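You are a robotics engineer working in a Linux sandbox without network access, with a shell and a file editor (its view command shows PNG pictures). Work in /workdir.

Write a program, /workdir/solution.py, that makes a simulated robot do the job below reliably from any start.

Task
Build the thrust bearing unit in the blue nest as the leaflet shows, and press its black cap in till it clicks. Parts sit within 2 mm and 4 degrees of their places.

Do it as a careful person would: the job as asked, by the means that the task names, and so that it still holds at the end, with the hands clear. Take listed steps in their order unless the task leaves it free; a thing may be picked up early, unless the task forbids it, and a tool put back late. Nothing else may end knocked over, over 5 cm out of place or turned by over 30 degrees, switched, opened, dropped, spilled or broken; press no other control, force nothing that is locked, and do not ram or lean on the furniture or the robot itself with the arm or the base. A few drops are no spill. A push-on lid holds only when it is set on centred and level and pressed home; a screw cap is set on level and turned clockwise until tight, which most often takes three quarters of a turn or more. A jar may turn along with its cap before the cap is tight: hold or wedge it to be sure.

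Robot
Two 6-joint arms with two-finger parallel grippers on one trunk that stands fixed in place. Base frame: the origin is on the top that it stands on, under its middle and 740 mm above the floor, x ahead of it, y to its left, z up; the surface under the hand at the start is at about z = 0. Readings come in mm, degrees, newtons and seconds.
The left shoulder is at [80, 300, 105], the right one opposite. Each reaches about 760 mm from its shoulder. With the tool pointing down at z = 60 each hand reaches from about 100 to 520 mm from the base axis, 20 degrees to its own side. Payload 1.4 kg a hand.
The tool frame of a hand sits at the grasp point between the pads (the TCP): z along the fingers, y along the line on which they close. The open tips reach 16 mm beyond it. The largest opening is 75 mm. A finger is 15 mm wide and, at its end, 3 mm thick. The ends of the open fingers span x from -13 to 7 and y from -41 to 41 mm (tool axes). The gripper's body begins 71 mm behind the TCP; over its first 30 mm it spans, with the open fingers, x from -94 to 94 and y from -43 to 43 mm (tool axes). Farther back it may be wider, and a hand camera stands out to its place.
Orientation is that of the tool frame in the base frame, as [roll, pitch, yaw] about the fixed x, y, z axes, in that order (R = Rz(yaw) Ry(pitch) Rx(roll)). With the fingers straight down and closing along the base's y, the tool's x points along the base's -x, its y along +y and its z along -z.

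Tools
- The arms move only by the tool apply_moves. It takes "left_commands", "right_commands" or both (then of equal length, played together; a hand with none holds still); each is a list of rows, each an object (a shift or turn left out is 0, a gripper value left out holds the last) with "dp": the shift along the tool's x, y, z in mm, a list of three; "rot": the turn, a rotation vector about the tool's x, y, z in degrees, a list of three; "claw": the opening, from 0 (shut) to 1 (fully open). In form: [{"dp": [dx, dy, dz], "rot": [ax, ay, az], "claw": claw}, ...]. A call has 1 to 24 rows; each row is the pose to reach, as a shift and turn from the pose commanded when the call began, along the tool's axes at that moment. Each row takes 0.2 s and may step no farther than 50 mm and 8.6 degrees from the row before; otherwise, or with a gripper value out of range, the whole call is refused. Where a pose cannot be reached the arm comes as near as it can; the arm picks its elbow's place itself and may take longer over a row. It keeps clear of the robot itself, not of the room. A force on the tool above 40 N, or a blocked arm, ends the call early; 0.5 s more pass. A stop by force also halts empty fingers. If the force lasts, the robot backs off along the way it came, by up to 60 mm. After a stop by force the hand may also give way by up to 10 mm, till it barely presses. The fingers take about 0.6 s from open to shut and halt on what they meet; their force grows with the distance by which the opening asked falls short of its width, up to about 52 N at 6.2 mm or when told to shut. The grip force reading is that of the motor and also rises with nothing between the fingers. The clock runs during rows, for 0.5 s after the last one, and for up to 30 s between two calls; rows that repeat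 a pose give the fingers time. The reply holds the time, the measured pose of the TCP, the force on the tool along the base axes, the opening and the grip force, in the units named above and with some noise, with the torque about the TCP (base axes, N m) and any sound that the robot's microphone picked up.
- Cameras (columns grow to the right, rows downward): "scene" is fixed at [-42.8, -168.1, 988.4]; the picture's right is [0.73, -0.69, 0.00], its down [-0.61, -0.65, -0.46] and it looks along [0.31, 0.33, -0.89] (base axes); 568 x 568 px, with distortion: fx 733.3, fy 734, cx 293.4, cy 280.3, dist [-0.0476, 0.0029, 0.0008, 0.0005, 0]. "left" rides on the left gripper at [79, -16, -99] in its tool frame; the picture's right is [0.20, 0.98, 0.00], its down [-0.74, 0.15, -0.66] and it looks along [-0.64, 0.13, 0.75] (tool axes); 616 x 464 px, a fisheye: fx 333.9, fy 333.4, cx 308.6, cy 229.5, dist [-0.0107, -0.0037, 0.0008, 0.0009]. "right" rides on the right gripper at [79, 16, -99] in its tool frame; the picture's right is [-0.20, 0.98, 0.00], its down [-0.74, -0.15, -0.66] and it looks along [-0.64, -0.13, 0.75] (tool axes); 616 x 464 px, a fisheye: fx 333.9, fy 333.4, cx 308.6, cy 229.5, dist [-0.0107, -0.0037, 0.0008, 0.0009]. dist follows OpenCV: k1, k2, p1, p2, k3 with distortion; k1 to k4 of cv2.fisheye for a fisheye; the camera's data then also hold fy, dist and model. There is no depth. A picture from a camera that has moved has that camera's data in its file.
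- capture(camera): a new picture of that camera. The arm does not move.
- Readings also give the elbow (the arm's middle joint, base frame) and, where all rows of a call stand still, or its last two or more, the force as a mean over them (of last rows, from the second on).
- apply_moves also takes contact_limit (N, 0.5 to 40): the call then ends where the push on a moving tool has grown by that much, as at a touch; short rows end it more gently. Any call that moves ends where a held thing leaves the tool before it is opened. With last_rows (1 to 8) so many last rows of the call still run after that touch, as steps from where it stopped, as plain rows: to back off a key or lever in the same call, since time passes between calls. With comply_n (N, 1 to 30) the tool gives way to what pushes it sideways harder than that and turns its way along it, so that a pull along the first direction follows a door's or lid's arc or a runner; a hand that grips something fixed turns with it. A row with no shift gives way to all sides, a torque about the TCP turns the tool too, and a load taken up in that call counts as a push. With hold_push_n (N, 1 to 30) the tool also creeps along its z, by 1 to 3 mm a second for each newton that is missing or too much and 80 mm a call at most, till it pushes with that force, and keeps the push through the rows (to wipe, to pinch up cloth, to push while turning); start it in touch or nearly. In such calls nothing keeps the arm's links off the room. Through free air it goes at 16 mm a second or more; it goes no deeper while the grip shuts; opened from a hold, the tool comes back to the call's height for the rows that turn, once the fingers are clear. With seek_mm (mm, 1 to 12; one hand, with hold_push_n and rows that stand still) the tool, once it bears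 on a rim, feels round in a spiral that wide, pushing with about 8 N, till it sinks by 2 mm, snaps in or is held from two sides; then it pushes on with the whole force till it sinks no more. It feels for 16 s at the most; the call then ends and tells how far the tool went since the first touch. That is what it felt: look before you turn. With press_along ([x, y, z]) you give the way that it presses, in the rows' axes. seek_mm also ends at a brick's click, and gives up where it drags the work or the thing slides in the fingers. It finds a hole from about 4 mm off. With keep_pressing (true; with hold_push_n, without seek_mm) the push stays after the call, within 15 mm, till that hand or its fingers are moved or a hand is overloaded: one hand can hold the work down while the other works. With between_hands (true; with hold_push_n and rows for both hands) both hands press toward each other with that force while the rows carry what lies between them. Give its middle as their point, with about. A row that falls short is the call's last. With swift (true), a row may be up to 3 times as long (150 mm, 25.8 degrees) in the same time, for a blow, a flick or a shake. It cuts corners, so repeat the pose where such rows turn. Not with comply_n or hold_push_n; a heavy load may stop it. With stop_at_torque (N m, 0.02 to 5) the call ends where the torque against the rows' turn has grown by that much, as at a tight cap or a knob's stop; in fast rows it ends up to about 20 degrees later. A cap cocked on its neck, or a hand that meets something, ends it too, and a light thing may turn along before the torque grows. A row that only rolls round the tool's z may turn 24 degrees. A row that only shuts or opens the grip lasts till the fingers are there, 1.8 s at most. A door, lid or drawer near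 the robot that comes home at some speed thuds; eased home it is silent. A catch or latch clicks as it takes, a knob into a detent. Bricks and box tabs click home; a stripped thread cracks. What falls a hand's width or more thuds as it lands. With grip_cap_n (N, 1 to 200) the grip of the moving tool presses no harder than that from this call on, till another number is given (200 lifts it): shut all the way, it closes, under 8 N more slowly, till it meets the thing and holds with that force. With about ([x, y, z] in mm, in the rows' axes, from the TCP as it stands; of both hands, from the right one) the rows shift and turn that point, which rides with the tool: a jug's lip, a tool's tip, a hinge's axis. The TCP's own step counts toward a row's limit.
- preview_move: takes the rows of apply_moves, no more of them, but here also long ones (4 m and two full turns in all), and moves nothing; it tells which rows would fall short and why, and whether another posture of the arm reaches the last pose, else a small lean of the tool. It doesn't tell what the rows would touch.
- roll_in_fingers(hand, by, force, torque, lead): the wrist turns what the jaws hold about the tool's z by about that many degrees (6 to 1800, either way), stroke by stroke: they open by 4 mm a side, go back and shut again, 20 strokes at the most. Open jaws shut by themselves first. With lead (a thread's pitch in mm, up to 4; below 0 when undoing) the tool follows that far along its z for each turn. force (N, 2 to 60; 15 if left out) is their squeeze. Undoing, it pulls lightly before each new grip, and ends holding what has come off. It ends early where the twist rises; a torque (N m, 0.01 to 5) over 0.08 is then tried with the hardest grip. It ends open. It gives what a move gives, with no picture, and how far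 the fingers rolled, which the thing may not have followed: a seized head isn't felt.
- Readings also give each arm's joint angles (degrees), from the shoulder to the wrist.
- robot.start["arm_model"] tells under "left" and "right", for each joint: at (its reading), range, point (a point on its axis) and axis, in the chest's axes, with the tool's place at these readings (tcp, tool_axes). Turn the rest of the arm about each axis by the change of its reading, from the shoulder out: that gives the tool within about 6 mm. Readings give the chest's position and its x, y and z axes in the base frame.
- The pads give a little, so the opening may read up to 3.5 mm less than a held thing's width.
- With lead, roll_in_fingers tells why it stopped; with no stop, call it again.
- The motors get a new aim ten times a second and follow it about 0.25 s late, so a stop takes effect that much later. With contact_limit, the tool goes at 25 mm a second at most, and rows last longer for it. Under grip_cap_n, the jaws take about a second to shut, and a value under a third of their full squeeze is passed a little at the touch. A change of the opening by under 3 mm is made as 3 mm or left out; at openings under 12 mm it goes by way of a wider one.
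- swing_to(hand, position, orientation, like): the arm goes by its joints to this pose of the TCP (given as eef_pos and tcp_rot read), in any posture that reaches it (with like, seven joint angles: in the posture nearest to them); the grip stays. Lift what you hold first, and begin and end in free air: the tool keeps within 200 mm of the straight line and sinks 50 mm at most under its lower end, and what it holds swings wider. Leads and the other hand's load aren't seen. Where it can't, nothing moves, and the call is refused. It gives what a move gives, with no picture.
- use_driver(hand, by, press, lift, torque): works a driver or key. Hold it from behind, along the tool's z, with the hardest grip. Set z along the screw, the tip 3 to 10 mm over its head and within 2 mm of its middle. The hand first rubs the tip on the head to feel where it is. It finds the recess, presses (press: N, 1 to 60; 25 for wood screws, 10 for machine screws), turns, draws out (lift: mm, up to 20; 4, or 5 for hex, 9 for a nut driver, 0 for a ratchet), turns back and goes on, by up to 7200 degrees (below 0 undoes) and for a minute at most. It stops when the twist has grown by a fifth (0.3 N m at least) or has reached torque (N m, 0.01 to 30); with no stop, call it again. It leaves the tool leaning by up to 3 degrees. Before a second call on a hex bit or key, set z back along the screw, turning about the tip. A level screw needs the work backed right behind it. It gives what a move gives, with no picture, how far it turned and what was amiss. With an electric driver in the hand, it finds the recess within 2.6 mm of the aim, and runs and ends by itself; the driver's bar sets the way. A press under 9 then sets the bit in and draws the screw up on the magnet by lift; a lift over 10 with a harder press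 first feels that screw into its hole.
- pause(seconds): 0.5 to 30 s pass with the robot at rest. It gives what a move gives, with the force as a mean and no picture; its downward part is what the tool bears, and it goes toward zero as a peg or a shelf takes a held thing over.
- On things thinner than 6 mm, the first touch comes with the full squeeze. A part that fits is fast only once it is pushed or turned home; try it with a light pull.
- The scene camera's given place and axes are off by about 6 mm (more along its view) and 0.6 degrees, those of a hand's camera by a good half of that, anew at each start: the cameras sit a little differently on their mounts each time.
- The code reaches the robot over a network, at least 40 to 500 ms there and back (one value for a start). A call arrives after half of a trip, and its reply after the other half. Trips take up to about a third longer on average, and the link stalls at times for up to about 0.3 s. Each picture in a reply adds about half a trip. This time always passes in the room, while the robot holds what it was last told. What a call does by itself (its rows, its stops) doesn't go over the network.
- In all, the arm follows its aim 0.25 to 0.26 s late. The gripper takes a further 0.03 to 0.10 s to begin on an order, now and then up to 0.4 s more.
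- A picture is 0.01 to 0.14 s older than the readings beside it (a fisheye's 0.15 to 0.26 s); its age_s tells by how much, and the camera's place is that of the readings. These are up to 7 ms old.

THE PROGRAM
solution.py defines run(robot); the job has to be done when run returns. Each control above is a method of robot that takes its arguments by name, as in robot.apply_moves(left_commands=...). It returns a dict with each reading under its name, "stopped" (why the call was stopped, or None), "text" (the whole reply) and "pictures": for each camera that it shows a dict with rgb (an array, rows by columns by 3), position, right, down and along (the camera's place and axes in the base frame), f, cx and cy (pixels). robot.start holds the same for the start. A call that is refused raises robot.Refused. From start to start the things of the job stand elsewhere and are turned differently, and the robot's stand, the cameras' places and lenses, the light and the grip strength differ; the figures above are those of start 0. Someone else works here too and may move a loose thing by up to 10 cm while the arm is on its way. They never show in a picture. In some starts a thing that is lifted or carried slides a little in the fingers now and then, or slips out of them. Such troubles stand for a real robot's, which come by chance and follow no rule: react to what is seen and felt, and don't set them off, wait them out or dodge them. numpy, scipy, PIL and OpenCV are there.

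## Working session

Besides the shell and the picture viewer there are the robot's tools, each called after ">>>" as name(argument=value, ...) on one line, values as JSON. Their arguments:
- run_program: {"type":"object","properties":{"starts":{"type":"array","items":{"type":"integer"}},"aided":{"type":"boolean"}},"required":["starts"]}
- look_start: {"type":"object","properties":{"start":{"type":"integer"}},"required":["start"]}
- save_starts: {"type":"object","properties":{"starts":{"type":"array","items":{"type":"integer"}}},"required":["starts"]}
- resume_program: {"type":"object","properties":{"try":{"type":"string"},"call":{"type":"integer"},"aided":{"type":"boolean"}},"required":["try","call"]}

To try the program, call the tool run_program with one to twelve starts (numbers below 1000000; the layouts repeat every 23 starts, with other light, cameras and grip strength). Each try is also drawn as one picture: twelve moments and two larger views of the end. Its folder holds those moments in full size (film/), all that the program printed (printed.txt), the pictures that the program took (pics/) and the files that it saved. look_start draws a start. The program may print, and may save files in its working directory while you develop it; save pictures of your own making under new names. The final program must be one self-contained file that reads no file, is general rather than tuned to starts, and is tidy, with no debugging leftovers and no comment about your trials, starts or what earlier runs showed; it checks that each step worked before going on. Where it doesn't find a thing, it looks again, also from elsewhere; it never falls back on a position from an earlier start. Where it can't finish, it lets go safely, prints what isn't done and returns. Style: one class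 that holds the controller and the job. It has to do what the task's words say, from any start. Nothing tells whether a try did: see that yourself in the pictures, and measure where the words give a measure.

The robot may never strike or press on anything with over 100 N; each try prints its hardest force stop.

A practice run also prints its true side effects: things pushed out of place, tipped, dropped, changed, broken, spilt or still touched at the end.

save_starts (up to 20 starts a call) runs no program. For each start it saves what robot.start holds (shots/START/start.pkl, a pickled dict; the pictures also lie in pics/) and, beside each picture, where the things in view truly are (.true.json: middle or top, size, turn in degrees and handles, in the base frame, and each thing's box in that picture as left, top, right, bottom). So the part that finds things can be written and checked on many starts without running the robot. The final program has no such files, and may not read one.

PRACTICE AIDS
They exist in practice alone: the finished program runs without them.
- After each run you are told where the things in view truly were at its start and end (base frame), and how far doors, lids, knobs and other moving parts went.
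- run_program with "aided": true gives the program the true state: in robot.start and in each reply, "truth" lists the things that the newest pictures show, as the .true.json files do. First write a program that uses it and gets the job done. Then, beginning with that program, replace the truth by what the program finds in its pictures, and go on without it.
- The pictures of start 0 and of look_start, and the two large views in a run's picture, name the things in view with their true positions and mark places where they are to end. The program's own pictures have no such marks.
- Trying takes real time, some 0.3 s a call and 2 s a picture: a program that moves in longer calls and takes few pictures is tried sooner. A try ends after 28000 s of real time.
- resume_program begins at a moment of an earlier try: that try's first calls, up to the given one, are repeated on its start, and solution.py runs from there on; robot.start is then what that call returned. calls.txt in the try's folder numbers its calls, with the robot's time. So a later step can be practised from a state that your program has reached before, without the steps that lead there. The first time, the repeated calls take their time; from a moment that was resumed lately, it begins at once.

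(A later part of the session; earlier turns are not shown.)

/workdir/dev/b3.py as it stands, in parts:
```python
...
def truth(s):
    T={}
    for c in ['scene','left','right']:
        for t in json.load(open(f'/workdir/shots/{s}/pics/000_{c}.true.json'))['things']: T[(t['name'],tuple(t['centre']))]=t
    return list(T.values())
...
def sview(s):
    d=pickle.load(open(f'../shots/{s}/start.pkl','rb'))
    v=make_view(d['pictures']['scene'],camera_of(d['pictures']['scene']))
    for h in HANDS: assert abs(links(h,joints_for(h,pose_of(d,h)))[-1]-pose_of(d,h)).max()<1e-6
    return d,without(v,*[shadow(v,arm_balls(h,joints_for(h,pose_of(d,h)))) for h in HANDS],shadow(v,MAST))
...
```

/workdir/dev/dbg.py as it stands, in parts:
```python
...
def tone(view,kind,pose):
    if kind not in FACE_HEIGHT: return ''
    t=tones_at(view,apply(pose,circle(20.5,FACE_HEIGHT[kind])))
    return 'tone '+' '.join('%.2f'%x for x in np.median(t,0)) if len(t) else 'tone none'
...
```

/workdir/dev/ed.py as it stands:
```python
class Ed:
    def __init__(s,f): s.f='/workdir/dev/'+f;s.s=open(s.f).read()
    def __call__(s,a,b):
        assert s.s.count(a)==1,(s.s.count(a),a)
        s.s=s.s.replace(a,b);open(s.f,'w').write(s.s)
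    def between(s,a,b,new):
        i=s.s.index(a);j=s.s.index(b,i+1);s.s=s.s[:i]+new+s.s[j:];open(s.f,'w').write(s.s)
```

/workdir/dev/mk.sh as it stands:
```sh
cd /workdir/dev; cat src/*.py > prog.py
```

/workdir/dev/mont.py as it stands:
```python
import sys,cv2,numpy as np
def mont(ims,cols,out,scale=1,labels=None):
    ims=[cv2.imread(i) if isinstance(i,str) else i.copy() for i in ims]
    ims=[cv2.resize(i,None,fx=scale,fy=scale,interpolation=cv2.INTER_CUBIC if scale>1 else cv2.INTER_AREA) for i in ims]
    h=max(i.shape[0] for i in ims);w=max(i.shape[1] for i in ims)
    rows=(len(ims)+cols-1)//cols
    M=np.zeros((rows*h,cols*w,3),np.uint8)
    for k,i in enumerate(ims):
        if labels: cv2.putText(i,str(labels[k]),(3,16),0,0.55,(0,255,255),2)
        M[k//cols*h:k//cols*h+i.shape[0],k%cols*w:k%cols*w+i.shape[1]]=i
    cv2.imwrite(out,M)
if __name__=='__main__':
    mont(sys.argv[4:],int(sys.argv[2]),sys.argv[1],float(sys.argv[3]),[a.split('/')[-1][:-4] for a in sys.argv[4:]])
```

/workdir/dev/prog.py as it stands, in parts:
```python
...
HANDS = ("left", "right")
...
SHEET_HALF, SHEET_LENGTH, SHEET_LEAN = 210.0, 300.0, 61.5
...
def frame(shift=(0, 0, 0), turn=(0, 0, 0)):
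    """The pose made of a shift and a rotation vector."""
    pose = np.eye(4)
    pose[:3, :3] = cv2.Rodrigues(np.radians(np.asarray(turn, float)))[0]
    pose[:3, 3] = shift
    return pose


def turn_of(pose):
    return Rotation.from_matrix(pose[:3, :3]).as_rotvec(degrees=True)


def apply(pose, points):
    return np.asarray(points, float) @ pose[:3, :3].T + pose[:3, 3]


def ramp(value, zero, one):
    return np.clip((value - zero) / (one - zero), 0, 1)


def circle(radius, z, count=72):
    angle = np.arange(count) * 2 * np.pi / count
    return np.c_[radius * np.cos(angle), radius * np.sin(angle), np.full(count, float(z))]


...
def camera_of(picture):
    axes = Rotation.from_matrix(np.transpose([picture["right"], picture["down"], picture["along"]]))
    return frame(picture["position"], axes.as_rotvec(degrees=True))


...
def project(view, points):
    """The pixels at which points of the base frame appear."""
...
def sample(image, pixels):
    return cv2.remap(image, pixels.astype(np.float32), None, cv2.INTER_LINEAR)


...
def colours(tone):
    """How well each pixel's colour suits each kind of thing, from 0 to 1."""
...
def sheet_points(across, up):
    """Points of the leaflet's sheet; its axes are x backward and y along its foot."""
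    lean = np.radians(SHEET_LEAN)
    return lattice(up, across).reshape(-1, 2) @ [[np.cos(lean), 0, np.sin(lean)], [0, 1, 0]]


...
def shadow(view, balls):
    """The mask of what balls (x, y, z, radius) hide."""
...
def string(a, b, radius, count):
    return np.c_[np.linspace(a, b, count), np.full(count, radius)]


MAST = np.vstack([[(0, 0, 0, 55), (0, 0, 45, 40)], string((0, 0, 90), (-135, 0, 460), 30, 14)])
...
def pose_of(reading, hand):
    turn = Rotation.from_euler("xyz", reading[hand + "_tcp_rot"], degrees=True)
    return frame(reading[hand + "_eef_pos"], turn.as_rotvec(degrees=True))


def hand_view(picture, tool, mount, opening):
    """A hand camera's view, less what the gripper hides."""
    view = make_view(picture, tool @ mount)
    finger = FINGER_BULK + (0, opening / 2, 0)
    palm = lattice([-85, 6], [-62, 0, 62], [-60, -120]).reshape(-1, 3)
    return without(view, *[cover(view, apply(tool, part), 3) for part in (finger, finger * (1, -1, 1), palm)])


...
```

View /workdir/dev/v.png

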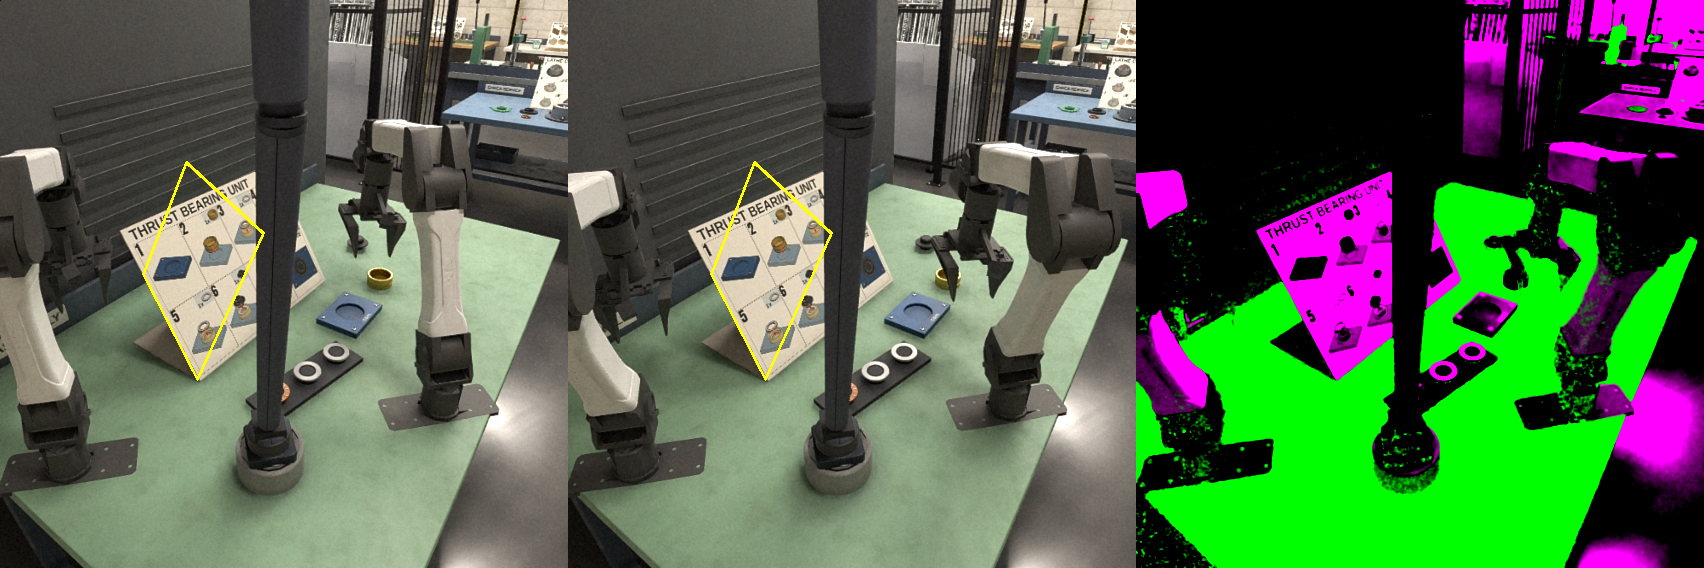

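>>> save_starts(starts=[200,201,202,203,204,205,206,207,208,209,210,211,212,213,214,215,216,217,218,219])

```text
shots/200: start.pkl, pics/000_scene.true.json, pics/000_right.true.json, pics/000_left.true.json
shots/201: start.pkl, pics/000_scene.true.json, pics/000_right.true.json, pics/000_left.true.json
shots/202: start.pkl, pics/000_scene.true.json, pics/000_right.true.json, pics/000_left.true.json
shots/203: start.pkl, pics/000_scene.true.json, pics/000_right.true.json, pics/000_left.true.json
shots/204: start.pkl, pics/000_scene.true.json, pics/000_right.true.json, pics/000_left.true.json
shots/205: start.pkl, pics/000_scene.true.json, pics/000_right.true.json, pics/000_left.true.json
shots/206: start.pkl, pics/000_scene.true.json, pics/000_right.true.json, pics/000_left.true.json
shots/207: start.pkl, pics/000_scene.true.json, pics/000_right.true.json, pics/000_left.true.json
shots/208: start.pkl, pics/000_scene.true.json, pics/000_right.true.json, pics/000_left.true.json
shots/209: start.pkl, pics/000_scene.true.json, pics/000_right.true.json, pics/000_left.true.json
shots/210: start.pkl, pics/000_scene.true.json, pics/000_right.true.json, pics/000_left.true.json
shots/211: start.pkl, pics/000_scene.true.json, pics/000_right.true.json, pics/000_left.true.json
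shots/212: start.pkl, pics/000_scene.true.json, pics/000_right.true.json, pics/000_left.true.json
shots/213: start.pkl, pics/000_scene.true.json, pics/000_right.true.json, pics/000_left.true.json
shots/214: start.pkl, pics/000_scene.true.json, pics/000_right.true.json, pics/000_left.true.json
shots/215: start.pkl, pics/000_scene.true.json, pics/000_right.true.json, pics/000_left.true.json
shots/216: start.pkl, pics/000_scene.true.json, pics/000_right.true.json, pics/000_left.true.json
shots/217: start.pkl, pics/000_scene.true.json, pics/000_right.true.json, pics/000_left.true.json
shots/218: start.pkl, pics/000_scene.true.json, pics/000_right.true.json, pics/000_left.true.json
shots/219: start.pkl, pics/000_scene.true.json, pics/000_right.true.json, pics/000_left.true.json
```

```bash
cd /workdir; ls shots | sort -n | tr '\n' ' '; du -sh shots
```

```text
0 1 2 3 4 5 6 7 8 9 10 11 12 13 14 15 16 17 18 19 20 21 22 23 24 25 26 27 28 29 30 31 32 33 34 35 36 37 38 39 40 41 42 43 44 45 46 47 48 49 50 51 52 53 54 55 56 57 58 59 63 64 65 70 71 72 73 74 78 80 86 87 88 93 94 96 97 101 103 110 200 201 202 203 204 205 206 207 208 209 210 211 212 213 214 215 216 217 218 219 373M	shots
```

>>> save_starts(starts=[220,221,222,223,224,225,226,227,228,229,230,231,232,233,234,235,236,237,238,239])

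```text
shots/220: start.pkl, pics/000_scene.true.json, pics/000_right.true.json, pics/000_left.true.json
shots/221: start.pkl, pics/000_scene.true.json, pics/000_right.true.json, pics/000_left.true.json
shots/222: start.pkl, pics/000_scene.true.json, pics/000_right.true.json, pics/000_left.true.json
shots/223: start.pkl, pics/000_scene.true.json, pics/000_right.true.json, pics/000_left.true.json
shots/224: start.pkl, pics/000_scene.true.json, pics/000_right.true.json, pics/000_left.true.json
shots/225: start.pkl, pics/000_scene.true.json, pics/000_right.true.json, pics/000_left.true.json
shots/226: start.pkl, pics/000_scene.true.json, pics/000_right.true.json, pics/000_left.true.json
shots/227: start.pkl, pics/000_scene.true.json, pics/000_right.true.json, pics/000_left.true.json
shots/228: start.pkl, pics/000_scene.true.json, pics/000_right.true.json, pics/000_left.true.json
shots/229: start.pkl, pics/000_scene.true.json, pics/000_right.true.json, pics/000_left.true.json
shots/230: start.pkl, pics/000_scene.true.json, pics/000_right.true.json, pics/000_left.true.json
shots/231: start.pkl, pics/000_scene.true.json, pics/000_right.true.json, pics/000_left.true.json
shots/232: start.pkl, pics/000_scene.true.json, pics/000_right.true.json, pics/000_left.true.json
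shots/233: start.pkl, pics/000_scene.true.json, pics/000_right.true.json, pics/000_left.true.json
shots/234: start.pkl, pics/000_scene.true.json, pics/000_right.true.json, pics/000_left.true.json
shots/235: start.pkl, pics/000_scene.true.json, pics/000_right.true.json, pics/000_left.true.json
shots/236: start.pkl, pics/000_scene.true.json, pics/000_right.true.json, pics/000_left.true.json
shots/237: start.pkl, pics/000_scene.true.json, pics/000_right.true.json, pics/000_left.true.json
shots/238: start.pkl, pics/000_scene.true.json, pics/000_right.true.json, pics/000_left.true.json
shots/239: start.pkl, pics/000_scene.true.json, pics/000_right.true.json, pics/000_left.true.json
```

>>> save_starts(starts=[240,241,242,243,244,245,246,247,248,249,250,251,252,253,254,255,256,257,258,259])

```text
shots/240: start.pkl, pics/000_scene.true.json, pics/000_right.true.json, pics/000_left.true.json
shots/241: start.pkl, pics/000_scene.true.json, pics/000_right.true.json, pics/000_left.true.json
shots/242: start.pkl, pics/000_scene.true.json, pics/000_right.true.json, pics/000_left.true.json
shots/243: start.pkl, pics/000_scene.true.json, pics/000_right.true.json, pics/000_left.true.json
shots/244: start.pkl, pics/000_scene.true.json, pics/000_right.true.json, pics/000_left.true.json
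shots/245: start.pkl, pics/000_scene.true.json, pics/000_right.true.json, pics/000_left.true.json
shots/246: start.pkl, pics/000_scene.true.json, pics/000_right.true.json, pics/000_left.true.json
shots/247: start.pkl, pics/000_scene.true.json, pics/000_right.true.json, pics/000_left.true.json
shots/248: start.pkl, pics/000_scene.true.json, pics/000_right.true.json, pics/000_left.true.json
shots/249: start.pkl, pics/000_scene.true.json, pics/000_right.true.json, pics/000_left.true.json
shots/250: start.pkl, pics/000_scene.true.json, pics/000_right.true.json, pics/000_left.true.json
shots/251: start.pkl, pics/000_scene.true.json, pics/000_right.true.json, pics/000_left.true.json
shots/252: start.pkl, pics/000_scene.true.json, pics/000_right.true.json, pics/000_left.true.json
shots/253: start.pkl, pics/000_scene.true.json, pics/000_right.true.json, pics/000_left.true.json
shots/254: start.pkl, pics/000_scene.true.json, pics/000_right.true.json, pics/000_left.true.json
shots/255: start.pkl, pics/000_scene.true.json, pics/000_right.true.json, pics/000_left.true.json
shots/256: start.pkl, pics/000_scene.true.json, pics/000_right.true.json, pics/000_left.true.json
shots/257: start.pkl, pics/000_scene.true.json, pics/000_right.true.json, pics/000_left.true.json
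shots/258: start.pkl, pics/000_scene.true.json, pics/000_right.true.json, pics/000_left.true.json
shots/259: start.pkl, pics/000_scene.true.json, pics/000_right.true.json, pics/000_left.true.json
```

```bash
cd /workdir/dev; cat > l2.py <<'E'
from b3 import *
from multiprocessing import Pool
cv2.setNumThreads(1)
def views(s):
    d,v=sview(s)
    return [v]+[hand_view(d['pictures'][h],pose_of(d,h),inv(pose_of(d,h))@camera_of(d['pictures'][h]),75) for h in HANDS]
def true_leaf(s):
    th=[t for t in truth(s) if t['name']=='leaflet'][0]
    return frame(th['centre'][:2]+[0],(0,0,th['yaw']+90))@frame((-95,0,0))
if __name__=='__main__':
    ims=[]
    for s in [103,4,9,18,1,205]:
        for v in views(s):
            im=(v.lens['rgb'][...,::-1]*(1-(1-v.clear[...,None])*[.5,.5,0])).astype(np.uint8).copy()
            P=np.vstack([sheet_points(np.linspace(-210,210,30),[0,300]),sheet_points([-210,210],np.linspace(0,300,30))])
            for q in project(v,apply(true_leaf(s),P)): cv2.circle(im,tuple(int(x) for x in q),3,(0,255,255),-1)
            ims.append(im)
    mont(ims,6,'v.png',.5)
    print(np.array([[*true_leaf(s)[:2,3],turn_of(true_leaf(s))[2]-np.degrees(np.arctan2(true_leaf(s)[1,3],true_leaf(s)[0,3]))] for s in range(23)]).round().astype(int).tolist())
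E
python3 l2.py; nproc
```

```text
[[438, 157, -14], [427, 42, -38], [512, -148, 55], [421, 115, -17], [459, 65, -54], [439, -50, 42], [493, 13, 19], [506, -95, -5], [472, 99, -14], [415, 52, -55], [493, -13, 4], [344, -55, 52], [418, 139, -17], [469, 28, -3], [429, 0, -11], [468, 113, -32], [499, 45, -2], [464, -39, 41], [579, 188, 61], [500, 202, -71], [496, 10, -6], [430, -38, 10], [454, 46, 6]]
2
```

View /workdir/dev/v.png

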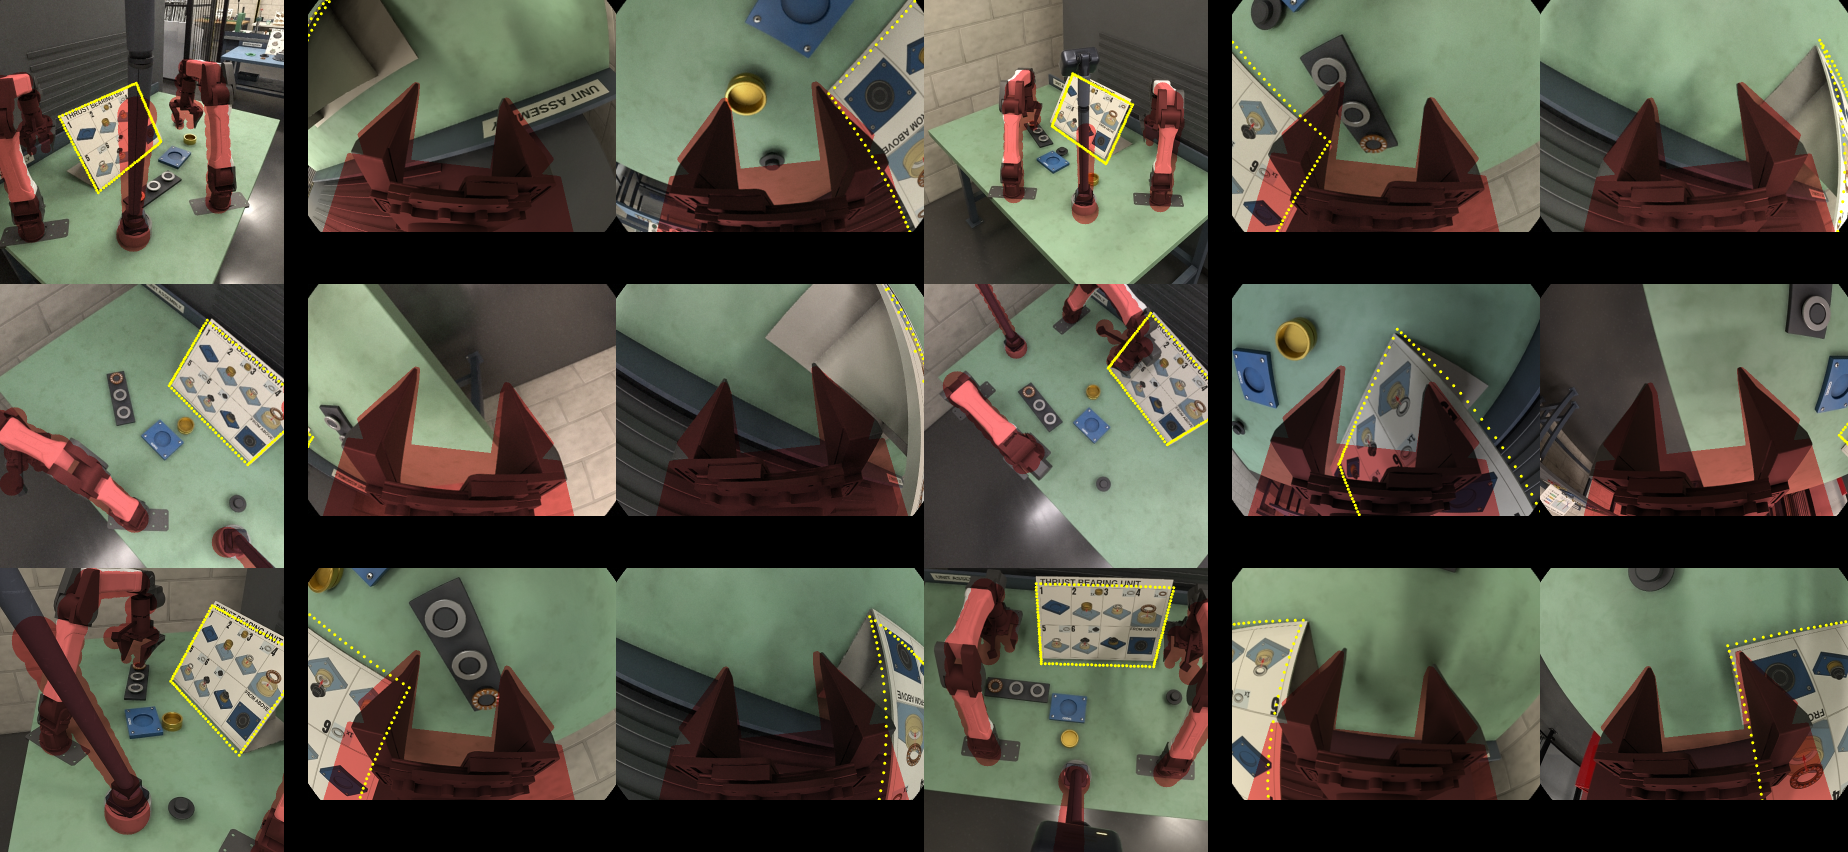

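```bash
cd /workdir/dev; cat > l3.py <<'E'
from l2 import *
def parts(s):
    V=views(s);view=V[0]
    tint=colours(view.tone);paper=cv2.GaussianBlur((tint["paper"]-0.2-tint["bench"])*view.clear,(0,0),2)
    across,up=np.linspace(10-SHEET_HALF,SHEET_HALF-10,10),np.linspace(10,SHEET_LENGTH-10,6)
    inside=sheet_points(across,up)
    L=[(view,paper,inside),(view,-paper,sheet_points(across,[0])-(12,0,0)),(view,-paper.clip(-.3),sheet_points([-SHEET_HALF-12,SHEET_HALF+12],up)),
       (view,-paper.clip(0),sheet_points(across,[SHEET_LENGTH+40]))]
    L+=[(v,-cv2.erode(cv2.blur(colours(v.tone)['bench']*v.clear,(7,7)),np.ones((35,35))),inside) for v in V[1:]]
    return view,L
def terms(view,L,tries):
    out=[]
    for v,layer,points in L:
        flat=tries[:,:1]+1j*tries[:,1:2]+np.exp(1j*np.radians(tries[:,2:]))*(points[:,0]+1j*points[:,1])
        placed=np.stack([flat.real,flat.imag,np.broadcast_to(points[:,2],flat.shape)],-1)
        out.append(sample(layer,project(v,placed)).sum(1))
    lean=np.radians(SHEET_LEAN);a=np.radians(tries[:,2])
    n=np.c_[-np.sin(lean)*np.cos(a),-np.sin(lean)*np.sin(a),np.cos(lean)+0*a];e=view.camera[:3,3]-np.c_[tries[:,:2],0*a+130]
    out.append((n*e).sum(1)/norm(e,axis=1))
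    return np.array(out)
SC={'old':lambda T:T[0]+T[1]+T[2],'hand':lambda T:T[0]+T[1]+T[2]+2*(T[4]+T[5]),'hand+top':lambda T:T[0]+T[1]+T[2]+T[3]+2*(T[4]+T[5]),
    'face':lambda T:T[0]*np.sqrt(T[6].clip(0))+T[1]+T[2]+T[3]+2*(T[4]+T[5])}
def job(s):
    view,L=parts(s);Lt=true_leaf(s);t0=np.array([*Lt[:2,3],turn_of(Lt)[2]]);res={}
    rng=np.random.default_rng(0)
    first=rng.uniform((0,-700,-80),(900,700,80),(30000,3));first[:,2]+=np.degrees(np.arctan2(first[:,1],first[:,0]));T0=terms(view,L,first)
    far=lambda t:(norm(t[:,:2]-t0[:2],axis=1)>90)|(abs(t[:,2]-t0[2])>25)
    for k,f in SC.items():
        r=[]
        for only_far in (0,1):
            tries,T=first,T0
            for sc in (30,20,12,8,5,3,0):
                if T is None: T=terms(view,L,tries)
                score=f(T)-1000*only_far*~far(tries);o=np.argsort(-score);best=tries[o[:60]]
                tries=np.repeat(best,25,0)+rng.normal(size=(1500,3))*sc*(1,1,.3);T=None
            r.append((score[o[0]],best[0]-t0))
        res[k]=r
    return s,res,terms(view,L,t0[None])[6,0]
if __name__=='__main__':
    R=Pool(2).map(job,S)
    print('facing min',sorted((round(f,2),s) for s,_,f in R)[:6])
    for k in SC:
        print(k,'margins',sorted((round(float(r[k][0][0]-r[k][1][0]),1),s) for s,r,_ in R)[:10])
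        print('   errs',sorted(((round(norm(r[k][0][1][:2])),round(r[k][0][1][2]),s) for s,r,_ in R),reverse=True)[:10])
        print('   low',sorted((round(float(r[k][0][0])),s) for s,r,_ in R)[:10])
E
time OMP_NUM_THREADS=1 python3 l3.py
```

```text
facing min [(np.float64(0.49), 200), (np.float64(0.54), 257), (np.float64(0.55), 209), (np.float64(0.57), 28), (np.float64(0.61), 27), (np.float64(0.64), 88)]
old margins [(-0.0, 6), (-0.0, 103), (0.0, 200), (0.0, 230), (-0.0, 234), (-0.0, 256), (1.8, 17), (1.8, 218), (3.7, 26), (3.7, 209)]
   errs [(866, 91, 234), (782, 178, 200), (761, 160, 6), (637, 89, 230), (390, 58, 256), (204, -116, 103), (43, -1, 80), (35, 1, 4), (34, -2, 257), (31, -1, 244)]
   low [(29, 17), (29, 218), (30, 40), (31, 80), (32, 256), (33, 18), (33, 64), (33, 96), (34, 103), (34, 209)]
hand margins [(-0.6, 96), (-0.5, 234), (-0.0, 103), (-0.0, 200), (-0.0, 230), (0.1, 6), (0.1, 256), (0.2, 218), (2.9, 17), (3.4, 26)]
   errs [(838, 123, 96), (784, 178, 200), (762, 160, 6), (722, 90, 234), (636, 89, 230), (389, 58, 256), (205, -116, 103), (43, 0, 80), (36, 1, 4), (34, -2, 257)]
   low [(25, 96), (26, 218), (29, 17), (30, 40), (30, 256), (31, 80), (32, 103), (32, 209), (33, 11), (33, 18)]
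hand+top margins [(0.0, 6), (0.0, 103), (-0.0, 200), (-0.0, 256), (0.2, 218), (2.9, 17), (4.2, 230), (5.9, 209), (6.0, 257), (6.5, 241)]
   errs [(762, 160, 6), (756, 179, 200), (389, 58, 256), (205, -116, 103), (44, -1, 80), (35, 1, 4), (35, -2, 257), (32, -1, 244), (29, 4, 241), (29, 0, 78)]
   low [(26, 218), (29, 17), (29, 256), (30, 40), (31, 80), (31, 103), (32, 96), (32, 209), (33, 11), (33, 18)]
face margins [(0.7, 6), (1.0, 230), (2.9, 200), (4.1, 209), (4.9, 234), (5.1, 103), (5.4, 40), (5.7, 257), (7.0, 26), (7.3, 241)]
   errs [(43, -1, 80), (36, 1, 4), (32, -1, 244), (29, 3, 241), (28, 0, 78), (27, 0, 205), (27, -1, 58), (25, 0, 256), (25, -1, 214), (25, -1, 74)]
   low [(22, 200), (24, 218), (25, 40), (25, 103), (26, 256), (27, 209), (28, 17), (28, 80), (29, 96), (30, 11)]
real	1m16.467s
user	2m13.926s
sys	0m11.486s
```

```bash
cd /workdir/dev; cat > l4.py <<'E'
from l3 import *
ims=[]
L=[6,230,200,209,234,218,40,256]
for s in L:
    _,r,_=job(s);v=views(s)[0];Lt=true_leaf(s);t0=np.array([*Lt[:2,3],turn_of(Lt)[2]])
    im=(v.lens['rgb'][...,::-1]*(1-(1-v.clear[...,None])*[.3,.3,0])).astype(np.uint8).copy()
    for (sc,d),c in zip(r['face'],[(0,255,255),(255,0,255)]):
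        t=t0+d;cv2.polylines(im,[project(v,apply(frame((*t[:2],0),(0,0,t[2])),sheet_points([-210,210],[0,300])))[[0,1,3,2]].astype(np.int32)],True,c,2)
    ims.append(im)
mont(ims,4,'v.png',.8,L)
E
python3 l4.py
```

```text
(no output)
```

View /workdir/dev/v.png

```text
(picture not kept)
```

```bash
cd /workdir/dev; cat > t2.py <<'E'
from l2 import *
import prog
M=np.vstack([MAST,string((-135,0,460),(-135,0,570),24,4),string((-115,-35,620),(-115,35,620),52,3)])
ims=[];L=[4,234,218,40,103,205]
for s in L:
    v=views(s)[0];m=shadow(v,M)
    im=v.lens['rgb'][...,::-1].astype(np.uint8).copy()
    cs,_=cv2.findContours(m.astype(np.uint8),cv2.RETR_LIST,cv2.CHAIN_APPROX_NONE);cv2.drawContours(im,cs,-1,(0,255,255),1);ims.append(im)
mont(ims,3,'v.png',.7,L)
E
python3 t2.py
```

```text
(no output)
```

View /workdir/dev/v.png

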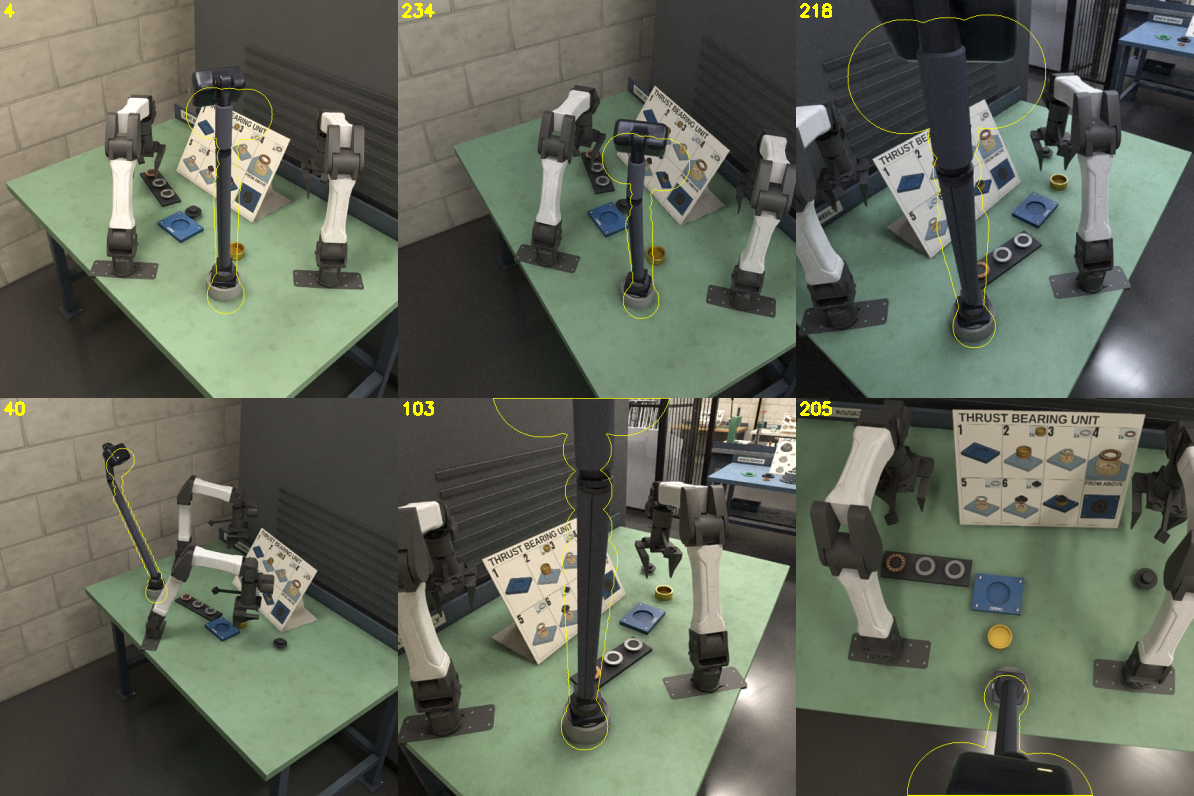

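```bash
cd /workdir/dev; python3 - <<'E'
from ed import Ed
e=Ed('src/c_arm.py')
e("MAST = np.vstack([[(0, 0, 0, 55), (0, 0, 45, 40)], string((0, 0, 90), (-135, 0, 460), 30, 14)])",
"""MAST = np.vstack([[(0, 0, 0, 55), (0, 0, 45, 40)], string((0, 0, 90), (-135, 0, 460), 30, 14),
                  string((-138, 0, 480), (-145, 0, 600), 24, 6), string((-138, -28, 638), (-138, 28, 638), 44, 3)])""")
E
sh mk.sh; cat > l3.py <<'E'
from l2 import *
def parts(s):
    V=views(s);view=V[0]
    tint=colours(view.tone)
    light=view.tone[...,0]
    printed=ramp(cv2.blur(abs(light-cv2.blur(light,(9,9)))*view.clear,(31,31))/np.maximum(cv2.blur(view.clear,(31,31)),.1),0.015,0.045)
    paper=cv2.GaussianBlur((tint["paper"]-0.2-tint["bench"])*view.clear,(0,0),2)
    paper2=cv2.GaussianBlur((tint["paper"]*printed-0.2-tint["bench"])*view.clear,(0,0),2)
    across,up=np.linspace(10-SHEET_HALF,SHEET_HALF-10,10),np.linspace(10,SHEET_LENGTH-10,6)
    inside=sheet_points(across,up)
    L=[(view,paper,inside),(view,-paper,sheet_points(across,[0])-(12,0,0)),(view,-paper.clip(-.3),sheet_points([-SHEET_HALF-12,SHEET_HALF+12],up)),
       (view,-paper.clip(0),sheet_points(across,[SHEET_LENGTH+40]))]
    L+=[(v,-cv2.erode(cv2.blur(colours(v.tone)['bench']*v.clear,(7,7)),np.ones((35,35))),inside) for v in V[1:]]
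    L+=[(view,paper2,inside)]
    return view,L
def terms(view,L,tries):
    out=[]
    for v,layer,points in L:
        flat=tries[:,:1]+1j*tries[:,1:2]+np.exp(1j*np.radians(tries[:,2:]))*(points[:,0]+1j*points[:,1])
        placed=np.stack([flat.real,flat.imag,np.broadcast_to(points[:,2],flat.shape)],-1)
        out.append(sample(layer,project(v,placed)).sum(1))
    lean=np.radians(SHEET_LEAN);a=np.radians(tries[:,2])
    n=np.c_[-np.sin(lean)*np.cos(a),-np.sin(lean)*np.sin(a),np.cos(lean)+0*a];e=view.camera[:3,3]-np.c_[tries[:,:2],0*a+130]
    out.append((n*e).sum(1)/norm(e,axis=1))
    return np.array(out)
SC={'face':lambda T:(T[0]+T[1]+T[2]+T[3])*ramp(T[7],0,.5),
    'face+hand':lambda T:(T[0]+T[1]+T[2]+T[3]+2*(T[4]+T[5]))*ramp(T[7],0,.5),
    'print':lambda T:(T[6]+T[1]+T[2]+T[3])*ramp(T[7],0,.5),
    'print+hand':lambda T:(T[6]+T[1]+T[2]+T[3]+2*(T[4]+T[5]))*ramp(T[7],0,.5)}
def job(s):
    view,L=parts(s);Lt=true_leaf(s);t0=np.array([*Lt[:2,3],turn_of(Lt)[2]]);res={}
    rng=np.random.default_rng(0)
    first=rng.uniform((0,-700,-80),(900,700,80),(30000,3));first[:,2]+=np.degrees(np.arctan2(first[:,1],first[:,0]));T0=terms(view,L,first)
    far=lambda t:(norm(t[:,:2]-t0[:2],axis=1)>130)|(abs(t[:,2]-t0[2])>30)
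    for k,f in SC.items():
        r=[]
        for only_far in (0,1):
            tries,T=first,T0
            for sc in (30,20,12,8,5,3,0):
                if T is None: T=terms(view,L,tries)
                score=f(T)-1000*only_far*~far(tries);o=np.argsort(-score);best=tries[o[:60]]
                tries=np.repeat(best,25,0)+rng.normal(size=(1500,3))*sc*(1,1,.3);T=None
            r.append((score[o[0]],best[0]-t0))
        res[k]=r
    return s,res,terms(view,L,t0[None])[-1,0]
if __name__=='__main__':
    R=Pool(2).map(job,S)
    for k in SC:
        print(k,'margins',sorted((round(float(r[k][0][0]-r[k][1][0]),1),s) for s,r,_ in R)[:10])
        print('   errs',sorted(((round(norm(r[k][0][1][:2])),round(r[k][0][1][2]),s) for s,r,_ in R),reverse=True)[:8])
E
time OMP_NUM_THREADS=1 python3 l3.py
```

```text
face margins [(-1.0, 6), (-0.1, 200), (-0.1, 234), (2.1, 103), (3.5, 230), (4.4, 212), (5.0, 218), (7.5, 209), (7.5, 219), (8.7, 17)]
   errs [(869, 92, 234), (864, 150, 200), (772, 159, 6), (43, -1, 80), (35, 1, 4), (32, -1, 244), (32, -2, 257), (28, 0, 78)]
face+hand margins [(-1.5, 6), (-0.4, 234), (-0.0, 200), (2.4, 103), (3.5, 218), (3.5, 230), (9.2, 34), (9.4, 209), (9.4, 212), (9.5, 80)]
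   errs [(866, 150, 200), (784, 157, 6), (724, 91, 234), (43, -1, 80), (35, 1, 4), (31, -1, 244), (31, -2, 257), (30, 4, 241)]
print margins [(2.5, 103), (3.7, 212), (4.0, 234), (5.1, 218), (6.8, 219), (7.0, 209), (7.3, 230), (7.6, 200), (8.7, 0), (8.8, 17)]
   errs [(43, -1, 80), (35, 1, 4), (32, -1, 244), (28, 0, 78), (27, 1, 241), (27, -1, 58), (26, 0, 205), (26, -1, 214)]
print+hand margins [(2.8, 103), (3.9, 218), (4.2, 234), (7.4, 230), (9.3, 209), (9.4, 34), (9.6, 212), (9.7, 256), (9.9, 11), (9.9, 202)]
   errs [(43, 0, 80), (35, 1, 4), (32, -1, 244), (29, 4, 241), (28, 0, 78), (27, 0, 205), (27, -1, 58), (26, -1, 214)]
real	1m29.296s
user	2m35.066s
sys	0m14.608s
```

```bash
cd /workdir/dev; python3 - <<'E'
from ed import Ed
e=Ed('l3.py')
e.between("SC={","def job","""SC={'sqrt':lambda T:(T[6]+T[1]+T[2]+T[3])*np.sqrt(T[7].clip(0)),
    'sqrt+hand':lambda T:(T[6]+T[1]+T[2]+T[3]+2*(T[4]+T[5]))*np.sqrt(T[7].clip(0)),
    'lin+hand':lambda T:(T[6]+T[1]+T[2]+T[3]+2*(T[4]+T[5]))*T[7].clip(0,.75),
    'lin+hand+foot':lambda T:(T[6]+2*T[1]+T[2]+T[3]+2*(T[4]+T[5]))*T[7].clip(0,.75)}
""")
e("(0,-700,-80),(900,700,80)","(200,-450,-85),(800,450,85)")
e("score=f(T)-","score=f(T)*(tries[:,0]>200)*(abs(tries[:,1])<450)-")
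E
time OMP_NUM_THREADS=1 python3 l3.py
```

```text
sqrt margins [(1.9, 212), (4.0, 103), (4.4, 200), (5.5, 219), (6.3, 209), (6.3, 234), (6.8, 218), (7.4, 0), (8.7, 6), (9.6, 80)]
   errs [(42, 0, 80), (36, 1, 4), (32, -1, 244), (29, 0, 78), (27, 0, 241), (27, -1, 58), (26, 0, 205), (25, 0, 256)]
sqrt+hand margins [(4.0, 103), (5.1, 218), (6.3, 209), (6.3, 234), (8.2, 200), (8.8, 212), (9.3, 0), (10.1, 40), (10.2, 230), (10.3, 6)]
   errs [(43, -1, 80), (35, 1, 4), (32, -1, 244), (29, 4, 241), (28, 0, 78), (27, -1, 58), (26, 0, 205), (26, -1, 214)]
lin+hand margins [(4.3, 209), (6.1, 200), (7.6, 40), (7.6, 234), (7.7, 103), (7.9, 218), (8.0, 0), (8.5, 257), (9.1, 28), (9.1, 256)]
   errs [(43, 0, 80), (35, 1, 4), (32, -1, 244), (30, 4, 241), (29, 0, 78), (26, 3, 209), (26, 0, 205), (26, -1, 58)]
lin+hand+foot margins [(4.1, 209), (5.4, 40), (5.8, 200), (6.8, 234), (7.9, 0), (8.8, 80), (8.8, 212), (9.1, 103), (9.6, 218), (10.0, 257)]
   errs [(55, 5, 209), (45, 0, 80), (33, 2, 4), (32, -1, 244), (29, 4, 241), (28, 0, 78), (26, 0, 73), (25, 0, 205)]
real	1m35.118s
user	2m46.764s
sys	0m14.668s
```

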